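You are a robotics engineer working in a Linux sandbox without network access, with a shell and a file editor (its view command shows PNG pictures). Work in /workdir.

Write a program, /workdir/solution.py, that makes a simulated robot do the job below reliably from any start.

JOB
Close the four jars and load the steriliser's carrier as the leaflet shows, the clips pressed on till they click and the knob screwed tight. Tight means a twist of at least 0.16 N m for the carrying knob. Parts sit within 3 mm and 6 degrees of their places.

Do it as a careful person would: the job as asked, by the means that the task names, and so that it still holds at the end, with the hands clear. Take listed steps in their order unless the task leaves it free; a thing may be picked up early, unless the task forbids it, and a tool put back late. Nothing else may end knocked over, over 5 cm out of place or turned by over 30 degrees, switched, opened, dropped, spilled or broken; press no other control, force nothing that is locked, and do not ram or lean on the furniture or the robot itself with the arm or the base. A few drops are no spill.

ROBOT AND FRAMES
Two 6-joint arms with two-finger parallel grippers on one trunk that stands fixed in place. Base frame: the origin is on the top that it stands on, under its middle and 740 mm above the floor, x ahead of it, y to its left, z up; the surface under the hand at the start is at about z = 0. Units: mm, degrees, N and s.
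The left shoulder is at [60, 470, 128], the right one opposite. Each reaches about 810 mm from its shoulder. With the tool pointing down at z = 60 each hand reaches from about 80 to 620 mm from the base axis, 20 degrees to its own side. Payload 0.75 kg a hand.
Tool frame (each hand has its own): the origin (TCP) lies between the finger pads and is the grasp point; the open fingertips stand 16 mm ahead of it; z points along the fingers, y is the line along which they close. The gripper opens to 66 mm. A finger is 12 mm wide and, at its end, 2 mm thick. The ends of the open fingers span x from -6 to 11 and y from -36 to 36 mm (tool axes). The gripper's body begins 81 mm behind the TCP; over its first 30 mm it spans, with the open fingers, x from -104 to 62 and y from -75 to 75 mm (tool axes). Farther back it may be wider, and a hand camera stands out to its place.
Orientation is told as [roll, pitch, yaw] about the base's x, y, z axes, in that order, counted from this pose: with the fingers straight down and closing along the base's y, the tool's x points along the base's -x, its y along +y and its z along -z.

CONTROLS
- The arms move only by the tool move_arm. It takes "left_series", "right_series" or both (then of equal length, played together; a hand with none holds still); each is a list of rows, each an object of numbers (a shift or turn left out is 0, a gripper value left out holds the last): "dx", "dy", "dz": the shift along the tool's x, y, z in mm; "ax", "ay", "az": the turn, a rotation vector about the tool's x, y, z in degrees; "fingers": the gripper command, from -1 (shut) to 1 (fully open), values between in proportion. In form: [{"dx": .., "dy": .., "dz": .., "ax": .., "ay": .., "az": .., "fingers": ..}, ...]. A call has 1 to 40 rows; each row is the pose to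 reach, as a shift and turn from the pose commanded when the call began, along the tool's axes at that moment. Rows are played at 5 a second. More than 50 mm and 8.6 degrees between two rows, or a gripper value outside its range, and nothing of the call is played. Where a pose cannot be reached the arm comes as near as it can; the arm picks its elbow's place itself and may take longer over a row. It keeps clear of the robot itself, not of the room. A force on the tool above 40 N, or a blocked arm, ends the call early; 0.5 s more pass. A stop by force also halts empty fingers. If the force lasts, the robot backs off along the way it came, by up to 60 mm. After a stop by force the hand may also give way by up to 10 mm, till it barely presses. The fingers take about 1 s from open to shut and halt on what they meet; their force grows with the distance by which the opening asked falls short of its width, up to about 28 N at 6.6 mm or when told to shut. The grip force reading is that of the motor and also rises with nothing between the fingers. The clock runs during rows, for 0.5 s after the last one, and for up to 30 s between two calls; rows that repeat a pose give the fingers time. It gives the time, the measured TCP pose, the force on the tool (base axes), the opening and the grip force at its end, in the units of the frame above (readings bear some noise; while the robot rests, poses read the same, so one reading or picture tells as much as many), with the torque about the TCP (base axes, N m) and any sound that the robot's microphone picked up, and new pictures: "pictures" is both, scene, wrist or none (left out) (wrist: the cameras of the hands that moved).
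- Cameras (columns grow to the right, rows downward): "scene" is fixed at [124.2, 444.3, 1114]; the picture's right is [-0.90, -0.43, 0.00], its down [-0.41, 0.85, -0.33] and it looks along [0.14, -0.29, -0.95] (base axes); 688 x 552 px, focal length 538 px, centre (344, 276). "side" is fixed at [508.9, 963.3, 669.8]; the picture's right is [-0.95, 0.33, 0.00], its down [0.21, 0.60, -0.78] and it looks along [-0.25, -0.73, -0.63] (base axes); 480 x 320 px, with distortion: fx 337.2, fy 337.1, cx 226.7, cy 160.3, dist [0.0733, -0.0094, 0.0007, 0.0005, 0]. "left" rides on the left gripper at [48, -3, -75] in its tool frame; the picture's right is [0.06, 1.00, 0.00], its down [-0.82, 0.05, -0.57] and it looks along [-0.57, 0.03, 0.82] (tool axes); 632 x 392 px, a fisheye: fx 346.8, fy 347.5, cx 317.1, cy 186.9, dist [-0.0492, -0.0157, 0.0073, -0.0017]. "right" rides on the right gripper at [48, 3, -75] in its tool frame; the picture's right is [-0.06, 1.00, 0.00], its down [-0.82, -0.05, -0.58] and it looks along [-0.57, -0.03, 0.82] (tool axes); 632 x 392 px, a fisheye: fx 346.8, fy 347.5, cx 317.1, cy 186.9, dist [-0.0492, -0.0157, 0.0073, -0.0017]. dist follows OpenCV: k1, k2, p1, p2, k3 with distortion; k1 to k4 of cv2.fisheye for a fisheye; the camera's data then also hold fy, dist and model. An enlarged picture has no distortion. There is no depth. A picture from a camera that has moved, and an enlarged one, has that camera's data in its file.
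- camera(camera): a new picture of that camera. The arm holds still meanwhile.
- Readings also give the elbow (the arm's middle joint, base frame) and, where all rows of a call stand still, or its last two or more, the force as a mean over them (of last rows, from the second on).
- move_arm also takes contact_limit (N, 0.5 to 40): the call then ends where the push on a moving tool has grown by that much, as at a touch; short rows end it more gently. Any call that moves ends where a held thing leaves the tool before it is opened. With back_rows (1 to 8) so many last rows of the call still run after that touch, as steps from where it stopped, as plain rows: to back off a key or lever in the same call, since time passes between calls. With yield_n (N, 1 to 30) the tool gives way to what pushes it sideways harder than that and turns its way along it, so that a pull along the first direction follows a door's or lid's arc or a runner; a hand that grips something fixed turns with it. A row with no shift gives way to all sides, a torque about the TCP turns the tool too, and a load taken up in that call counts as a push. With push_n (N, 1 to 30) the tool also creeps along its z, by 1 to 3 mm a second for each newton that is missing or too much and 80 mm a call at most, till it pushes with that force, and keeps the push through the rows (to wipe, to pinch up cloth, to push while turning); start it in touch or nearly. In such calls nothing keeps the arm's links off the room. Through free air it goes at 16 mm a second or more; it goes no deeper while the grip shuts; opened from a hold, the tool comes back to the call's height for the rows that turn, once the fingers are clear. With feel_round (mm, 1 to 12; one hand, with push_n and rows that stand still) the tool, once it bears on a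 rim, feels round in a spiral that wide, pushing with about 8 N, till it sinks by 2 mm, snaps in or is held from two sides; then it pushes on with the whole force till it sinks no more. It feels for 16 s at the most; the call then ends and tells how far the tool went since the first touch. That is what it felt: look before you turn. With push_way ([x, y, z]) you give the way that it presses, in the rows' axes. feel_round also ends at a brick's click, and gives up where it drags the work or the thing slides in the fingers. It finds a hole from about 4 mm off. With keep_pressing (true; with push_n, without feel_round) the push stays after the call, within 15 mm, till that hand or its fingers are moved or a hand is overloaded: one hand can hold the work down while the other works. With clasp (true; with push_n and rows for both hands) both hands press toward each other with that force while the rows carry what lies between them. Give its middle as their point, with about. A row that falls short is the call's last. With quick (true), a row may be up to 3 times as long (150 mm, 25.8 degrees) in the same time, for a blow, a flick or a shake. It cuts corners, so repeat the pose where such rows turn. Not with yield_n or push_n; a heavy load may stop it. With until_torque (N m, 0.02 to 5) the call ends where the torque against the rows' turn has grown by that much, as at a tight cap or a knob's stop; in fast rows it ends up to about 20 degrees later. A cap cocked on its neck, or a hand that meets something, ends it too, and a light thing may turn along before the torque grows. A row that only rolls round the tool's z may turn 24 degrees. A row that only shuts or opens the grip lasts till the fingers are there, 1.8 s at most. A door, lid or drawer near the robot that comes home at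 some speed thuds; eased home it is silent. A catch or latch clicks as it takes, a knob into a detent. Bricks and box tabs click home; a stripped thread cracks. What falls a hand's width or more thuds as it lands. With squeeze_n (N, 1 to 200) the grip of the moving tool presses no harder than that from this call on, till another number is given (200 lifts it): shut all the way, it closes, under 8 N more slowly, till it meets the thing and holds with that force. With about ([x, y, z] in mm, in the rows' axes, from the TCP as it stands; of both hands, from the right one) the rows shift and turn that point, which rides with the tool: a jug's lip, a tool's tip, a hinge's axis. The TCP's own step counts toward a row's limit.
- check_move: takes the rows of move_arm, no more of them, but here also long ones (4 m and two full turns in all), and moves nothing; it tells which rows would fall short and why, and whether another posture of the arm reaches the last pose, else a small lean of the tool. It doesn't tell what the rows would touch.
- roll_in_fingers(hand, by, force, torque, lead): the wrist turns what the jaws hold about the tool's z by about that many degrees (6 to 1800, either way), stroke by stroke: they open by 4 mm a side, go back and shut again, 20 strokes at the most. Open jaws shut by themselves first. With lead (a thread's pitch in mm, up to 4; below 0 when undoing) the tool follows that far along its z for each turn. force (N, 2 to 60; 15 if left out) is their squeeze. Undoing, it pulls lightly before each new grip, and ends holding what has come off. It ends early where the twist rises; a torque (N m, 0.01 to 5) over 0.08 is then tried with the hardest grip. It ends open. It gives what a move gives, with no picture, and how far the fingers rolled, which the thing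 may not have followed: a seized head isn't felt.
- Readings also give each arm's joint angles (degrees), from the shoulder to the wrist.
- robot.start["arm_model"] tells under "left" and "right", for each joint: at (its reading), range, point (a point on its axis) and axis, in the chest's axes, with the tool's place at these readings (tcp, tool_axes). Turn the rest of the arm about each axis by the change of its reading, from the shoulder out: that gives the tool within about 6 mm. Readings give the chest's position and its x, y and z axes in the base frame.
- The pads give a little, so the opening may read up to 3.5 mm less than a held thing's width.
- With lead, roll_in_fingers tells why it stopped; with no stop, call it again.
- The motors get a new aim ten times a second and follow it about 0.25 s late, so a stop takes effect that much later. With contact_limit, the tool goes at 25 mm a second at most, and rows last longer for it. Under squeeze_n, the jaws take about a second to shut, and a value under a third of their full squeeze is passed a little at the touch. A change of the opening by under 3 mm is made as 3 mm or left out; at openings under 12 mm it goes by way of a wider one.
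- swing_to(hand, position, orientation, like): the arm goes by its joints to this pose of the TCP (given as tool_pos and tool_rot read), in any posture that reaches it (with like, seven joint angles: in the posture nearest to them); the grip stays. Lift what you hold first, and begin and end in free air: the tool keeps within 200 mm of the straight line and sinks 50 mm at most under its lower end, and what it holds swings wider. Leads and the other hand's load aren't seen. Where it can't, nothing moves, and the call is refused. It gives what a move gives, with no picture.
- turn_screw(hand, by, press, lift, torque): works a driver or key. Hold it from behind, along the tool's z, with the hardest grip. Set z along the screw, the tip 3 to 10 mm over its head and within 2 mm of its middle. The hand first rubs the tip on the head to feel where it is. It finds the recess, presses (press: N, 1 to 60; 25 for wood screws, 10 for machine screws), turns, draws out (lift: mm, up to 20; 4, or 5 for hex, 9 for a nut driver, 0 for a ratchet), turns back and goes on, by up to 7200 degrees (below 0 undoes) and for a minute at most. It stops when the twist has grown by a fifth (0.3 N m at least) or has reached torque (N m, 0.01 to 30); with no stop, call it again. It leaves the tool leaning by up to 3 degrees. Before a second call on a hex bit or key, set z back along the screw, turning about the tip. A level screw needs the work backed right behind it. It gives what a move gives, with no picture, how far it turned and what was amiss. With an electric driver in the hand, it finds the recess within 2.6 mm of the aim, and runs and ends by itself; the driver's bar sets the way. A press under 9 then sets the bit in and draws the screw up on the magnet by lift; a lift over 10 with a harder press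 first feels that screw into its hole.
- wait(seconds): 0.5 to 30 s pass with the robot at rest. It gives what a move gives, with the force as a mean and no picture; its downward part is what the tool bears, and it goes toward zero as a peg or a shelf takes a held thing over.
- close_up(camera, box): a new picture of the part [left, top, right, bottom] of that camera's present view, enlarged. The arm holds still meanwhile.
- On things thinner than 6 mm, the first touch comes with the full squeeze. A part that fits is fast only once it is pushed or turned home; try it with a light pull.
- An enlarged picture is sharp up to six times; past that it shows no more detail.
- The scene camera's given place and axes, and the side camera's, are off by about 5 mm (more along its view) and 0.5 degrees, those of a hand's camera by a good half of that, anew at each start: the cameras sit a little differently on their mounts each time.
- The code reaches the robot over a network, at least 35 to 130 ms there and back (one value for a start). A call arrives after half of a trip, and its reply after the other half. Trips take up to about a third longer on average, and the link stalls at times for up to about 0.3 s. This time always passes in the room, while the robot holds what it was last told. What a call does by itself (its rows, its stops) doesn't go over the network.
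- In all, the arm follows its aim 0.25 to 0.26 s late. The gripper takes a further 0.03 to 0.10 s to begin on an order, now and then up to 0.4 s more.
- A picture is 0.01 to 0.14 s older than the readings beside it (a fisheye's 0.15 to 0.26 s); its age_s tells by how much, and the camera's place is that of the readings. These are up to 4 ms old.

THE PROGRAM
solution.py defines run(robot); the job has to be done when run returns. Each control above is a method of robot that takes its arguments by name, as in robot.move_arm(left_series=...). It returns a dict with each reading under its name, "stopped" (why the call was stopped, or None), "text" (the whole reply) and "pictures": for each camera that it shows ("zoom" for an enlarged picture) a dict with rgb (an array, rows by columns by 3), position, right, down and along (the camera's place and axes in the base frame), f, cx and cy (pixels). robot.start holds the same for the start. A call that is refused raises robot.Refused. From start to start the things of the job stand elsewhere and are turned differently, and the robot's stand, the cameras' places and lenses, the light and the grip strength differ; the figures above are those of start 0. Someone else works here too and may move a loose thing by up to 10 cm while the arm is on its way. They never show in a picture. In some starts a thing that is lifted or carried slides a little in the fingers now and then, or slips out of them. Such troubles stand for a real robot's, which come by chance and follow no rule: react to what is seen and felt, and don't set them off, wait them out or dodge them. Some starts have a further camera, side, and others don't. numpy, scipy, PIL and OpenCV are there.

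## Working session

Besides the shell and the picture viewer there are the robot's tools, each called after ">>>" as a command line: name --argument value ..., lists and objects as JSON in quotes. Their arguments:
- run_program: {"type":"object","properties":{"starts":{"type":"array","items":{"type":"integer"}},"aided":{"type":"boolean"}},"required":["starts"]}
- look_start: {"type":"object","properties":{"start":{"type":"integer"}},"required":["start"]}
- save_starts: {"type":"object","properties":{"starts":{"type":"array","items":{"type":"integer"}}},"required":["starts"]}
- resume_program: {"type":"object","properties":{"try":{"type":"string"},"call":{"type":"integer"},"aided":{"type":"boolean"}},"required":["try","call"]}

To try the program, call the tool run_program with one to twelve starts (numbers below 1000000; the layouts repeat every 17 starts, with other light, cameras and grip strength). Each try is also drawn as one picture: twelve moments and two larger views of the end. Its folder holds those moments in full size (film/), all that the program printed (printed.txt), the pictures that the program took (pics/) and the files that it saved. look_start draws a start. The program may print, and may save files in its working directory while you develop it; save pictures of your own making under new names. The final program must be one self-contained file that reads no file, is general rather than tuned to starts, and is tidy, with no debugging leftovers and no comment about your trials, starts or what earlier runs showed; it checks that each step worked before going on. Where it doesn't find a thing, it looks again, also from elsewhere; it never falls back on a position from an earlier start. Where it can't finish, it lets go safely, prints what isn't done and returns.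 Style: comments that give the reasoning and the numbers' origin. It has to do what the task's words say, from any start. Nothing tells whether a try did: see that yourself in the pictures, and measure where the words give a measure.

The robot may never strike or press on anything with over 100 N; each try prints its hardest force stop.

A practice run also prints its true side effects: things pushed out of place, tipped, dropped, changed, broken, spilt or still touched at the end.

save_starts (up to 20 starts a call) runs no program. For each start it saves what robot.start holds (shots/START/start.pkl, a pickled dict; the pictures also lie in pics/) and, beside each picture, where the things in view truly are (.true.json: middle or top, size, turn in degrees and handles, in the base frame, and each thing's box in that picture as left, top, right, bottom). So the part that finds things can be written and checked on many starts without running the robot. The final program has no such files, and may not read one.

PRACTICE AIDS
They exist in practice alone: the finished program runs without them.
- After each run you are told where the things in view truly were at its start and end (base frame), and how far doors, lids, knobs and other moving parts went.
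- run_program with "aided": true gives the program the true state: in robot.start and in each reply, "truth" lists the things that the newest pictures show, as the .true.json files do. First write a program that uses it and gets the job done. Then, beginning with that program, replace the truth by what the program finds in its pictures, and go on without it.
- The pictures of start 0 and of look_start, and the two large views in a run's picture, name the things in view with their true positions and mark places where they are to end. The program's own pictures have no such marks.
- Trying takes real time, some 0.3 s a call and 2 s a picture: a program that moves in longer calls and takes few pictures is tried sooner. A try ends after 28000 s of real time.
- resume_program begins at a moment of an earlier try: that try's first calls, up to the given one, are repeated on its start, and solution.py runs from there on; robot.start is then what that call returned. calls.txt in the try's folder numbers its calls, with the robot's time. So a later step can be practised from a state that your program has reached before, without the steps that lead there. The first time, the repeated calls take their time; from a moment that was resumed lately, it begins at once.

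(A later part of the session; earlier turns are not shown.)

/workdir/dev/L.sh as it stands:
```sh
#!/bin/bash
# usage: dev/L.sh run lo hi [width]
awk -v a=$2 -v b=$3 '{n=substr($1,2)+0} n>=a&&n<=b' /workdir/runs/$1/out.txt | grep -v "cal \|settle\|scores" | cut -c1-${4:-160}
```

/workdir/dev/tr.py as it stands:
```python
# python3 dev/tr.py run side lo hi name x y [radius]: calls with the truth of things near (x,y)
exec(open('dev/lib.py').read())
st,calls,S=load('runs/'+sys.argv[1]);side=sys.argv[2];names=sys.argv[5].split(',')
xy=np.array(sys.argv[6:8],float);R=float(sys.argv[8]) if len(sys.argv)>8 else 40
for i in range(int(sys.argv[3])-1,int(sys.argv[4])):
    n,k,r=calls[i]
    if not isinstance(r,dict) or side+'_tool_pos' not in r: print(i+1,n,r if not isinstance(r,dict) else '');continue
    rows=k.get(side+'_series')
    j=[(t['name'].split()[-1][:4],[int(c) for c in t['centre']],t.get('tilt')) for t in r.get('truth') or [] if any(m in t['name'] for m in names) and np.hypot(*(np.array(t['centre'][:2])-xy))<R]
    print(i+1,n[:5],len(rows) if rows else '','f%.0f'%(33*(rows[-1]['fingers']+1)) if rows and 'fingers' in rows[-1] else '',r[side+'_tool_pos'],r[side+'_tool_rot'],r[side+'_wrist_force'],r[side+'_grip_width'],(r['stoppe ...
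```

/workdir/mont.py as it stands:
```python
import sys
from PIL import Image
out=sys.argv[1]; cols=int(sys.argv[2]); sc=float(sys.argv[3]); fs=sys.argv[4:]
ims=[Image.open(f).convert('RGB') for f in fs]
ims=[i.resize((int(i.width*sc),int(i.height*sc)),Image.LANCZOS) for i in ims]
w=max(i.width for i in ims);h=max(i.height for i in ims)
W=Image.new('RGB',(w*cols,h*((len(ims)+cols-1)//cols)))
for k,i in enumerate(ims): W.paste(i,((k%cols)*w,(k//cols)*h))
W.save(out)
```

```bash
cd /workdir && dev/L.sh 050_start313 330 1124 165 | grep -E "plan|TROUBLE|EXAMINE|gripped|in hand|LET GO|PLACED|truth|TAB" | cut -c1-165 | head -90
```

```text
[336] plan [('right', 1, 10, [466.0, -39.0])] 1.27
[355] gripped 56.2 32.3 skew [0. 0.]
[358] in hand bean jar [-0.02  0.08 -0.4  -0.1  -0.2  -0.32] score 0.89 seen 0.76 open 56.2 slide [ 0.58 -0.12 -1.37 -0.1  -0.09 -0.32]
[365] in hand bean jar [ 0.16  0.18  0.05 -0.06  0.14 -0.02] score 0.88 seen 0.76 open 56.2 slide [ 0.58 -0.02 -1.36 -0.16  0.05 -0.34]
[384] LET GO bean jar [-0.37  1.04  0.59] 0.17319638035207685 0.26813182295442256
[384]    truth bean jar [455.0, -35.0, 53.0] -96.0 0 [12.0, 93.0]
[384] PLACED bean jar [-0.37  1.04  0.59] 0.17319638035207685 0.26813182295442256 t 713.2
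[384]    truth bean jar [455.0, -35.0, 53.0] -96.0 0 [12.0, 93.0]
[410] EXAMINE damson jar [606.54  12.2   38.51] {0} [] score 0.53 [606.51  12.41   0.29   0.39   0.11   0.07] 0.4083063047086842
[410]    truth damson jar [594.0, 17.0, 41.0] 108.0 0 [0.0, 81.0]
[410] EXAMINE damson jar [606.54  12.2   38.51] {0} [14, 30] score 0.54 [606.45  12.44   0.33   0.4    0.13   0.1 ] 0.41928622479645594
[410]    truth damson jar [594.0, 17.0, 41.0] 108.0 0 [0.0, 81.0]
[410] plan [('left', 8, 40, [373.0, -35.0])] 1.97
[424] gripped 56.2 33.2 skew [0. 0.]
[429] in hand damson jar [-1.85 -0.84  1.56  0.18 -1.24 -0.64] score 0.63 seen 0.60 open 56.2 slide [-0.17 -0.14  0.23  0.18 -1.5  -0.64]
[436] in hand damson jar [ 1.51 -0.71 -2.39  0.36 -1.47 -0.75] score 0.45 seen 0.61 open 56.2 slide [ 2.77  0.09 -3.33  0.53 -2.97 -1.4 ]
[447] LET GO damson jar [-0.29 -1.16  2.29] -2.41227026705684 0.5121121254924234
[447]    truth damson jar [361.0, -32.0, 53.0] 148.0 0 [12.0, 93.0]
[447] PLACED damson jar [-0.29 -1.16  2.29] -2.41227026705684 0.5121121254924234 t 817.4
[447]    truth damson jar [361.0, -32.0, 53.0] 148.0 0 [12.0, 93.0]
[447] plan [('right', 55, 0, [372.0, -35.0])] 1.72
[464] gripped 5.1 33.2 skew [0. 0.]
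[467] in hand seal [-1.54 -0.26 -0.42 -0.33 -0.01  1.36] score 0.97 seen 0.62 open 5.1 slide [ 0.31 -0.29  0.59 -0.33  0.25  1.35]
[474] in hand seal [ 0.07 -0.08 -0.02  0.03  0.04 -0.08] score 0.97 seen 0.62 open 5.1 slide [ 0.34 -0.36  0.55 -0.3   0.29  1.27]
[486] LET GO seal [-0.84  0.47  1.96] -2.439430260923359 0.7410420667453059
[486]    truth rubber seal [364.0, -29.0, 93.0] 41.0 0 [91.0, 95.0]
[498]    truth rubber seal [365.0, -28.0, 93.0] 41.0 1 [90.0, 95.0]
[498] PLACED seal [0.69 0.51 1.49] -2.3746288678009932 1.167143481492918 t 897.4
[498]    truth rubber seal [365.0, -28.0, 93.0] 41.0 1 [90.0, 95.0]
[498] plan [('right', 101, 15, [467.0, -38.0])] 2.48
[510] gripped 4.6 33.2 skew [0. 0.]
[513] in hand seal [ 0.98  0.29  0.14  0.1  -0.08  1.37] score 0.96 seen 0.61 open 4.6 slide [ 0.14  0.33  1.04  0.1  -0.12  1.37]
[520] in hand seal [-0.08 -0.06 -0.25  0.19 -0.12 -0.12] score 0.95 seen 0.61 open 4.6 slide [ 0.13  0.29  0.88  0.29 -0.24  1.25]
[530] LET GO seal [ 0.29 -0.15  1.01] 0.031199165418343 2.3737241768675617
[530]    truth rubber seal [459.0, -39.0, 93.0] -47.0 2 [90.0, 96.0]
[558]    truth rubber seal [459.0, -40.0, 92.0] -47.0 0 [90.0, 94.0]
[558] PLACED seal [ 0.55 -0.19  0.62] -0.34514162271440796 0.17576629062211668 t 997.0
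[558]    truth rubber seal [459.0, -40.0, 92.0] -47.0 0 [90.0, 94.0]
[558] plan [('right', 111, 15, [375.0, 59.0])] 2.53
[570] gripped 4.6 32.8 skew [0. 0.]
[573] in hand seal [ 0.23  0.35  0.59 -0.09 -0.42 -1.03] score 0.96 seen 0.61 open 4.3 slide [ 0.5   0.31  1.33 -0.08 -0.32 -1.03]
[580] in hand seal [ 0.   -0.02 -0.07  0.07 -0.53  0.04] score 0.97 seen 0.61 open 4.3 slide [ 0.54  0.3   1.3  -0.01 -0.85 -0.99]
[588] LET GO seal [-0.85 -0.38  1.73] 0.09531610708745575 3.8030793213940304
[588]    truth rubber seal [366.0, 59.0, 94.0] -47.0 4 [89.0, 98.0]
[615]    truth rubber seal [367.0, 57.0, 93.0] -46.0 2 [90.0, 96.0]
[634]    truth rubber seal [368.0, 58.0, 92.0] -46.0 0 [90.0, 94.0]
[634] PLACED seal [0.62 1.19 0.18] 0.2739838086731652 0.18013546827950846 t 1106.3
[634]    truth rubber seal [368.0, 58.0, 92.0] -46.0 0 [90.0, 94.0]
[634] plan [('right', 70, 0, [110.0, -120.0]), ('left', 35, 0, [471.0, 55.0])] 3.46
[649] gripped 5.0 33.1 skew [0. 0.]
[652] in hand seal [-2.64  0.2  -0.04  0.06 -0.25 -3.75] score 0.95 seen 0.61 open 5.0 slide [ 1.21  0.16  0.55  0.08  0.23 -3.75]
[654] TROUBLE the right arm was stopped: stopped in row 11 (right hand): the held thing left the tool; the commanded pose is now the measured one ['  File "solution.
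[656] TROUBLE the seal is not where it was ['  File "solution.py", line 2742, in recover', '    ~~~~~~~~~~~~~~~~~^^', '    raise Lost(load.thing)']
[667] EXAMINE seal [ 226.66 -186.55    1.4 ] {0} [] score 0.88 [ 224.44 -182.74    2.57    3.04   -7.39  -50.46] 7.737043457566179
[667]    truth rubber seal [218.0, -184.0, 6.0] -51.0 8 [-2.0, 13.0]
[667] plan [('right', 60, 0, [110.0, -120.0]), ('left', 35, 0, [471.0, 55.0])] 3.48
[679] gripped 5.1 33.1 skew [0. 0.]
[682] in hand seal [-0.13  0.35 -0.57  0.97  0.1  -1.37] score 0.95 seen 0.62 open 5.1 slide [ 0.51  0.43 -0.38  0.97  0.24 -1.37]
[685] in hand seal [0.03 0.   0.05 0.07 0.03 0.1 ] score 0.97 seen 0.62 open 5.1 slide [ 0.49  0.44 -0.3   1.04  0.27 -1.27]
[694] plan [('left', 35, 0, [471.0, 55.0])] 1.77
[715] gripped 4.6 32.8 skew [0. 0.]
[718] in hand seal [-0.13 -0.26 -0.43 -0.27 -0.27 -0.08] score 0.93 seen 0.63 open 4.6 slide [-0.42 -0.29  1.23 -0.27 -0.26 -0.08]
[720] TROUBLE the left arm was stopped: stopped in row 4 (left hand): the held thing left the tool; the commanded pose is now the measured one ['  File "solution.py"
[722] TROUBLE the seal is not where it was ['  File "solution.py", line 2742, in recover', '    ~~~~~~~~~~~~~~~~~^^', '    raise Lost(load.thing)']
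[735] EXAMINE seal [445.57  68.13 230.75] {0, 24, 90, 12} [] score 0.13 [457.22  78.89  91.64   0.74   0.32 -43.16] 0.7873164594633354
[735]    truth rubber seal [422.0, 44.0, 102.0] 35.0 37 [79.0, 125.0]
[735] EXAMINE seal [445.57  68.13 230.75] {0, 24, 90, 12} [14, 30] score 0.55 [430.2   34.52 100.63 -38.02   3.77  54.89] 36.695456281022835
[735]    truth rubber seal [422.0, 44.0, 102.0] 35.0 37 [79.0, 125.0]
[735] plan [('left', 5, 0, [471.0, 55.0])] 2.48
[740] TAB -18 0.7866769045704085 0.8315602929944048
[740] TROUBLE the seal lies otherwise than was planned for ['  File "solution.py", line 2475, in fetch', '    ~~~~~~~~~^^^^^^^^^^^^^^^^^^^^^^^^', '    raise Trouble(
[740] plan [('left', 15, 0, [471.0, 55.0])] 2.27
[752] gripped 4.6 33.2 skew [0. 0.]
[755] in hand seal [ 0.35 -0.28  0.93  0.94  0.5   0.5 ] score 0.80 seen 0.63 open 4.6 slide [-0.56 -0.19  0.17  0.94  0.54  0.5 ]
[761] in hand seal [ 0.43 -0.77  4.79  9.8   4.1  -0.62] score 0.89 seen 0.64 open 4.6 slide [-0.98  0.43  0.69 10.76  4.59 -0.11]
[761] TROUBLE the seal hangs askew ['  File "solution.py", line 2293, in carry', '    ~~~~~~~~~~^^', '    raise Trouble(f"the {self.thing.kind.name} hangs askew")']
[766] plan [('left', 45, 0, [471.0, 55.0])] 2.51
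[785] gripped 3.8 33.1 skew [0. 0.]
[788] in hand seal [ 1.49  1.14 -5.35 -1.04  7.57 -4.1 ] score 0.34 seen 0.62 open 3.8 slide [-0.77  1.14 -4.45 -1.03  7.68 -4.1 ]
[788] TROUBLE the seal is not held as it should be ['  File "solution.py", line 2231, in raise_load', '    ~~~~~~~~~~^^^^^^^^^^', '    raise Trouble(f"the {self.thin
[793] plan [('left', 20, 0, [471.0, 55.0])] 2.49
[799] TAB 158 0.7058915638890751 0.6777680177297869
[804] TROUBLE the seal is not where it was ['  File "solution.py", line 2475, in fetch', '    ~~~~~~~~~^^^^^^^^^^^^^^^^^^^^^^^^', '    raise Lost(thing)']
[815] EXAMINE seal [433.07  43.11  93.51] {0, 24, 12} [] score 0.09 [443.68  39.16  16.29   0.92   0.24  42.55] 0.9258829344604244
[815]    truth rubber seal [422.0, 48.0, 95.0] 40.0 0 [93.0, 97.0]
[815] EXAMINE seal [433.07  43.11  93.51] {0, 24, 12} [14, 30] score 0.10 [434.89  39.81  32.81  31.37  11.11  53.55] 32.04228521855379
[815]    truth rubber seal [422.0, 48.0, 95.0] 40.0 0 [93.0, 97.0]
[841] EXAMINE seal [364.93 -50.29  17.4 ] {0, 90, 12, 96} [] score 0.97 [373.32 -35.64  89.67   1.22  -0.41  40.41] 1.261961504696447
[841]    truth rubber seal [365.0, -28.0, 93.0] 41.0 1 [90.0, 95.0]
[852] EXAMINE seal [474.82  54.54   1.4 ] {0, 90, 12} [] score 0.06 [478.96  33.76  14.44  -0.33  -0.38 168.01] 0.34163197779635524
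```

```bash
cd /workdir && ls runs/050_start313/v07[3-9]*.jpg runs/050_start313/v08[01]*.jpg | tr '\n' ' '; python3 mont.py /tmp/m.png 4 0.62 $(ls runs/050_start313/v07[3-9]*.jpg runs/050_start313/v08[01]*.jpg | sed -n '3,4p;5p;7,10p;12,20p' | head -16); python3 dev/tr.py 050_start313 left 750 805 seal 440 50 45 | cut -c1-170 | grep -v close_up
```

```text
runs/050_start313/v0735_076.jpg runs/050_start313/v0735_077.jpg runs/050_start313/v0735_078.jpg runs/050_start313/v0735_079.jpg runs/050_start313/v0740_080.jpg runs/050_start313/v0744_081.jpg runs/050_start313/v0749_082.jpg runs/050_start313/v0755_083.jpg runs/050_start313/v0758_084.jpg runs/050_start313/v0761_085.jpg runs/050_start313/v0771_086.jpg runs/050_start313/v0776_087.jpg runs/050_start313/v0788_088.jpg runs/050_start313/v0799_089.jpg runs/050_start313/v0804_090.jpg runs/050_start313/v0815_091.jpg runs/050_start313/v0815_092.jpg runs/050_start313/v0815_093.jpg runs/050_start313/v0815_094.jpg 750 swing   [405.4, 70.4, 108.7] [36.5, 13.9, -171.1] [-4.2, 6.2, 0.8] 18.4   [('seal', [422, 44, 102], 37)]
751 swing   [408.1, 67.1, 101.1] [36.4, 13.6, -171.1] [-5.5, 5.9, 0.9] 18.4   [('seal', [422, 44, 102], 37)]
752 move_ 3 f0 [408.8, 66.0, 101.5] [36.8, 13.7, -171.0] [-2.8, 3.5, 1.8] 4.6   [('seal', [423, 44, 102], 38)]
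753 move_ 3  [408.5, 67.6, 114.8] [36.5, 13.7, -171.4] [1.7, -1.7, -7.1] 4.6   [('seal', [422, 45, 115], 37)]
754 wait   [408.8, 68.1, 115.0] [36.4, 13.7, -171.4] [1.9, -1.0, -7.2] 4.6   [('seal', [423, 45, 115], 36)]
756 move_ 14  [436.3, 104.8, 133.7] [2.6, 1.2, -170.5] [-9.1, 8.8, -2.4] 4.6   [('seal', [451, 89, 116], 11)]
757 wait   [436.4, 104.8, 133.7] [2.6, 1.2, -170.5] [-8.9, 9.1, -3.1] 4.6   [('seal', [451, 89, 116], 11)]
759 move_ 4  [448.9, 77.2, 119.0] [2.5, 1.2, -170.3] [-11.0, 11.1, -3.2] 4.6   [('seal', [463, 62, 101], 11)]
760 wait   [448.9, 77.1, 119.0] [2.5, 1.2, -170.3] [-10.6, 10.2, -2.7] 4.6   [('seal', [463, 62, 101], 11)]
762 move_ 3 f0 [449.0, 77.0, 119.0] [2.5, 1.2, -170.3] [-9.3, 10.0, -2.3] 4.6   [('seal', [463, 62, 101], 11)]
763 move_ 20  [409.9, 65.5, 114.5] [37.1, 13.7, -170.9] [-0.2, -0.1, 4.4] 4.6   [('seal', [423, 45, 118], 47)]
764 move_ 4  [408.5, 66.2, 101.6] [37.0, 13.8, -171.0] [-0.1, -0.2, 5.1] 4.6   [('seal', [422, 46, 105], 47)]
765 move_ 3 f18 [407.7, 65.9, 100.3] [36.8, 13.9, -171.2] [1.1, -0.2, 3.8] 18.6   [('seal', [422, 44, 102], 37)]
766 move_ 4  [401.0, 79.4, 124.2] [36.9, 13.8, -171.5] [7.2, -7.6, -3.2] 18.6   [('seal', [422, 44, 102], 37)]
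767 move_ 4  [394.7, 95.9, 147.4] [37.0, 13.9, -171.4] [5.5, -6.5, -2.8] 18.6   [('seal', [422, 44, 102], 37)]
768 move_ 3 f18 [394.6, 96.1, 147.5] [37.0, 13.9, -171.4] [6.1, -5.5, -1.7] 18.6   [('seal', [422, 44, 102], 37)]
769 move_ 17  [357.7, 83.4, 171.7] [16.4, -35.5, -90.8] [5.2, -4.7, -2.0] 18.6   [('seal', [422, 44, 102], 37)]
770 wait   [356.7, 82.9, 171.8] [16.4, -35.5, -90.8] [4.7, -4.6, -1.5] 18.6   [('seal', [422, 44, 102], 37)]
772 move_ 3  [379.2, 56.4, 135.8] [16.2, -35.1, -94.8] [-6.3, 5.0, 0.6] 18.6   [('seal', [422, 44, 102], 37)]
773 swing   [383.3, 56.5, 138.3] [15.6, -36.0, -93.6] [-7.0, 4.9, -0.9] 18.6   [('seal', [422, 44, 102], 37)]
774 swing   [382.8, 51.0, 133.1] [16.1, -35.5, -94.4] [-5.0, 6.4, 0.4] 18.6   [('seal', [422, 44, 102], 37)]
775 wait   [383.0, 50.7, 133.3] [16.2, -35.5, -94.5] [-4.9, 6.4, 0.0] 18.6   [('seal', [422, 44, 102], 37)]
777 swing   [385.8, 44.5, 120.6] [16.8, -34.9, -95.3] [-5.0, 6.5, 0.5] 18.6   [('seal', [422, 44, 102], 37)]
778 swing   [388.8, 39.9, 116.3] [16.7, -34.9, -95.3] [-5.4, 6.6, 1.2] 18.6   [('seal', [422, 44, 102], 37)]
779 swing   [386.1, 43.7, 119.7] [15.1, -35.5, -93.4] [7.1, -8.3, -1.5] 18.6   [('seal', [422, 44, 102], 37)]
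780 swing   [388.4, 39.4, 116.9] [16.5, -35.3, -94.5] [-4.7, 6.1, 1.5] 18.6   [('seal', [422, 44, 102], 37)]
781 swing   [387.8, 42.9, 121.5] [15.9, -35.6, -94.0] [7.0, -7.9, -3.6] 18.6   [('seal', [422, 44, 102], 37)]
782 swing   [388.8, 39.9, 116.6] [16.7, -35.2, -95.3] [-5.4, 6.3, 2.4] 18.6   [('seal', [422, 44, 102], 37)]
783 swing   [386.6, 43.0, 120.6] [15.3, -35.6, -93.6] [6.3, -7.9, -3.0] 18.6   [('seal', [422, 44, 102], 37)]
784 swing   [388.0, 39.5, 116.4] [16.6, -35.4, -95.0] [-5.5, 5.5, 3.1] 18.6   [('seal', [422, 44, 102], 37)]
785 move_ 3 f0 [388.2, 39.6, 115.4] [16.6, -35.2, -95.0] [-4.3, 6.8, 1.9] 3.8   [('seal', [422, 47, 100], 12)]
786 move_ 3  [388.5, 39.2, 129.9] [16.7, -35.1, -95.3] [0.7, -2.0, -6.5] 3.8   [('seal', [422, 47, 114], 12)]
787 wait   [388.6, 39.2, 130.4] [16.8, -35.2, -95.3] [1.1, -2.4, -6.3] 3.8   [('seal', [422, 47, 115], 12)]
789 move_ 3 f0 [388.7, 39.3, 131.2] [16.8, -35.2, -95.3] [1.1, -1.1, -4.9] 3.8   [('seal', [423, 47, 115], 12)]
790 move_ 2  [388.3, 39.4, 126.7] [16.1, -35.1, -94.6] [0.1, 0.3, 3.4] 3.8   [('seal', [422, 48, 111], 11)]
791 move_ 4  [388.1, 39.8, 115.4] [16.2, -35.0, -94.7] [-0.3, 0.2, 4.4] 3.8   [('seal', [422, 48, 100], 12)]
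792 move_ 3 f18 [392.9, 41.3, 116.2] [16.8, -35.3, -94.5] [1.7, -1.2, 4.3] 18.3   [('seal', [422, 48, 95], 0)]
793 move_ 4  [388.7, 57.4, 137.7] [17.1, -35.5, -94.5] [6.3, -7.9, -2.7] 18.8   [('seal', [422, 48, 95], 0)]
794 move_ 4  [383.6, 73.7, 158.0] [17.0, -35.5, -94.3] [7.9, -7.9, -1.8] 18.8   [('seal', [422, 48, 95], 0)]
795 move_ 3 f18 [383.5, 73.8, 158.0] [17.0, -35.5, -94.3] [6.3, -7.2, -1.2] 18.8   [('seal', [422, 48, 95], 0)]
796 move_ 15  [394.0, 80.6, 160.9] [-36.9, -11.1, 8.0] [-5.8, 4.7, -1.7] 18.8   [('seal', [422, 48, 95], 0)]
797 move_ 15  [403.5, 87.4, 165.4] [-15.7, 35.1, 85.8] [-5.7, 4.3, -1.4] 18.8   [('seal', [422, 48, 95], 0)]
798 wait   [403.7, 87.4, 165.5] [-15.7, 35.1, 85.8] [-5.8, 4.5, -2.3] 18.8   [('seal', [422, 48, 95], 0)]
800 move_ 18  [407.7, 89.1, 113.4] [-35.3, -14.8, 6.4] [0.9, 0.4, 4.6] 18.8   [('seal', [422, 48, 95], 0)]
801 swing   [406.9, 89.4, 117.8] [-35.8, -14.5, 7.3] [6.2, -6.6, -3.8] 18.8   [('seal', [422, 48, 95], 0)]
802 swing   [410.0, 86.0, 110.7] [-35.4, -14.9, 6.8] [-6.9, 5.9, 0.2] 18.8   [('seal', [422, 48, 95], 0)]
803 wait   [410.6, 85.7, 111.0] [-35.4, -15.0, 6.7] [-5.5, 5.0, -0.4] 18.8   [('seal', [422, 48, 95], 0)]
805 move_ 4  [404.7, 102.1, 134.1] [-35.4, -15.1, 6.9] [6.4, -5.8, -2.8] 18.8   [('seal', [422, 48, 95], 0)]
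```

View /tmp/m.png

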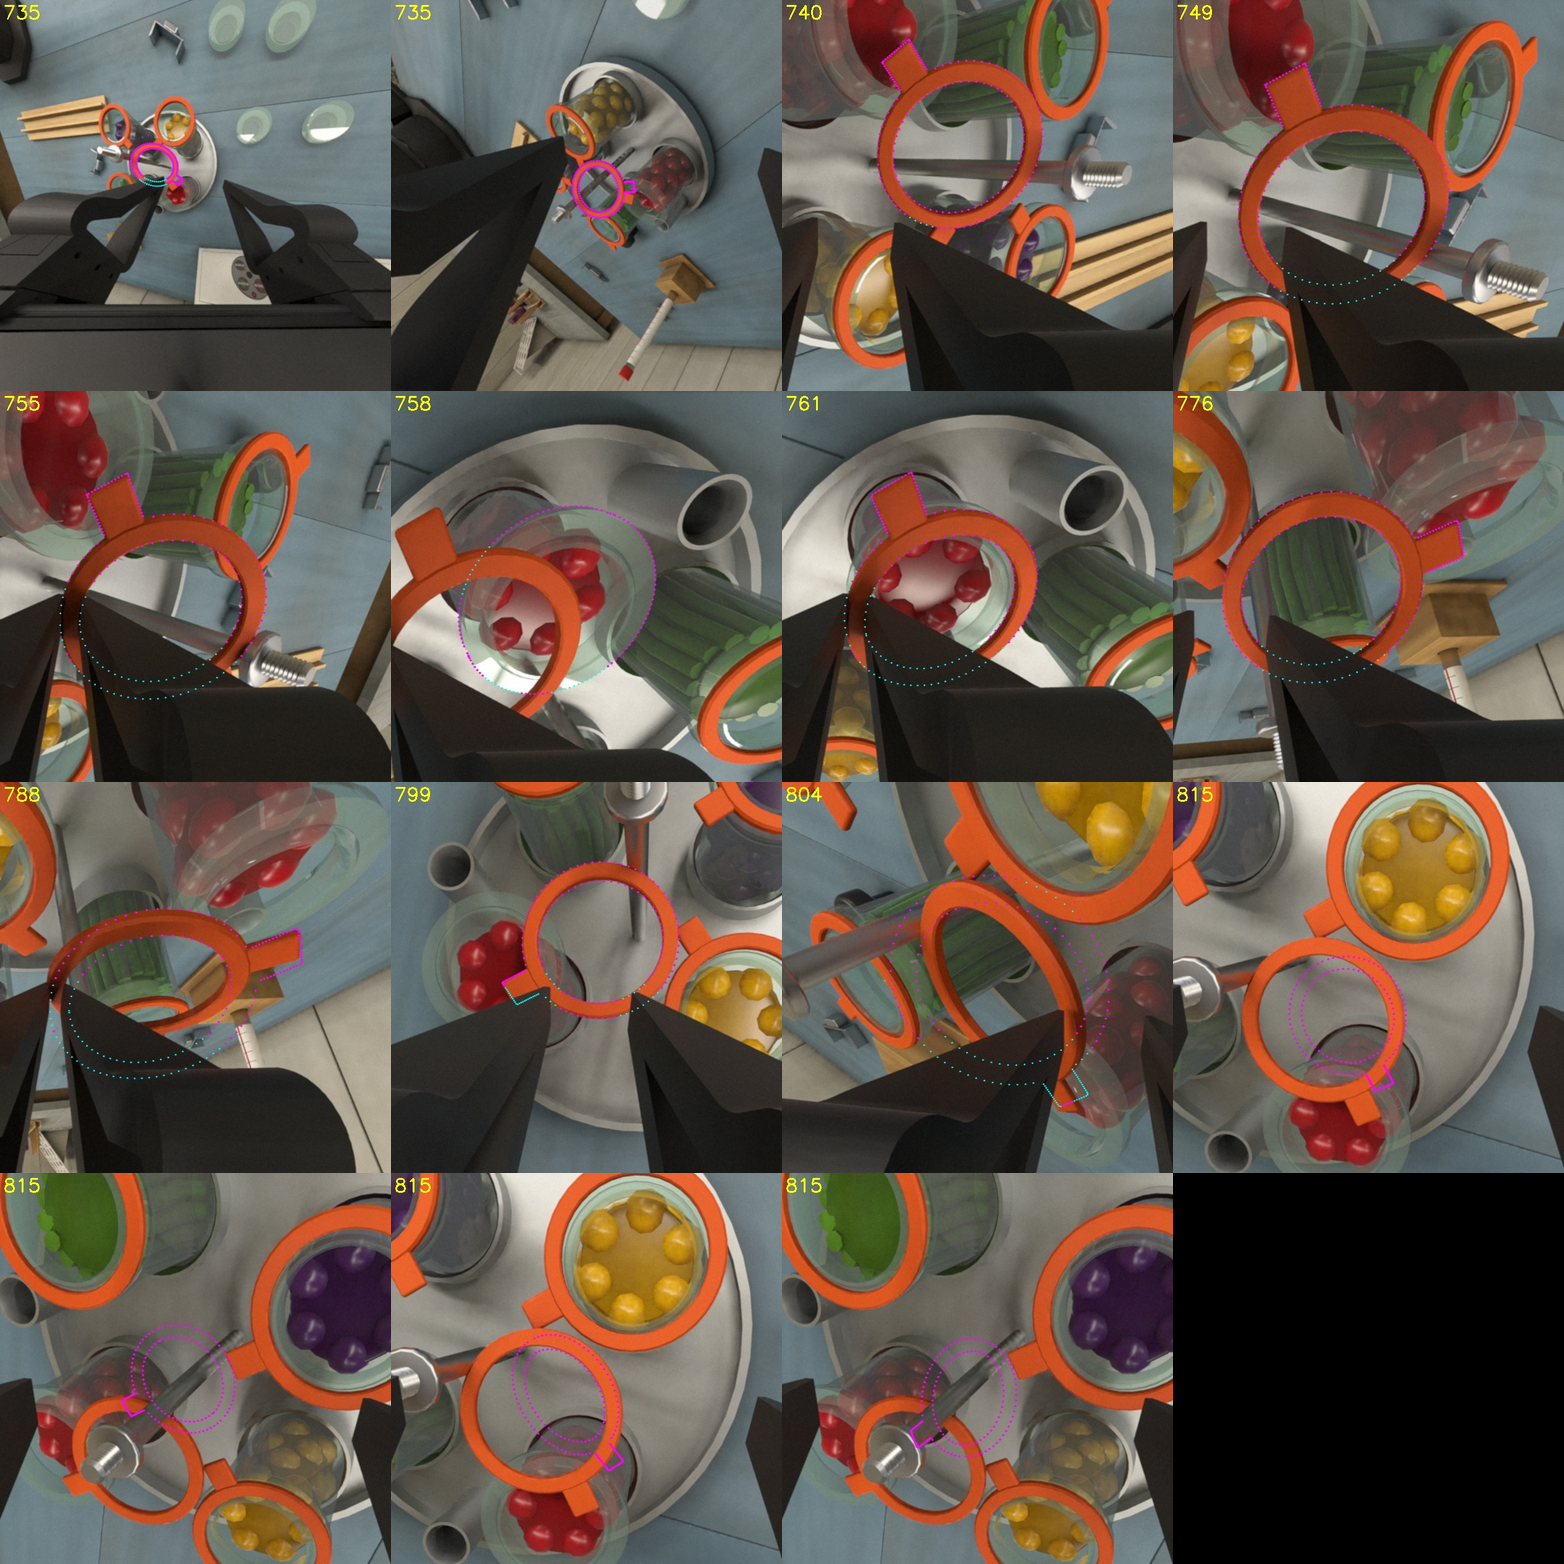

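```bash
cd /workdir && ls && wc -l src/* && cat mk.sh && cat dev/cur.py | head -50
```

```text
dev
final.py
mk.sh
mont.py
pics
runs
shots
solution.py
src
start0
   121 src/a_geometry.py
   103 src/b_camera.py
   353 src/c_arm.py
   151 src/d_room.py
   234 src/e_edges.py
   103 src/f_shapes.py
   241 src/g_find.py
   398 src/h_bench.py
   265 src/i_plan.py
   393 src/j_hands.py
   467 src/k_job.py
  2829 total
#!/bin/bash
cd /workdir; cat src/[a-z]_*.py dev/cur.py "$@" dev/rec.py > solution.py; python3 -c "import ast;ast.parse(open('solution.py').read())"
RESUME=[]
```

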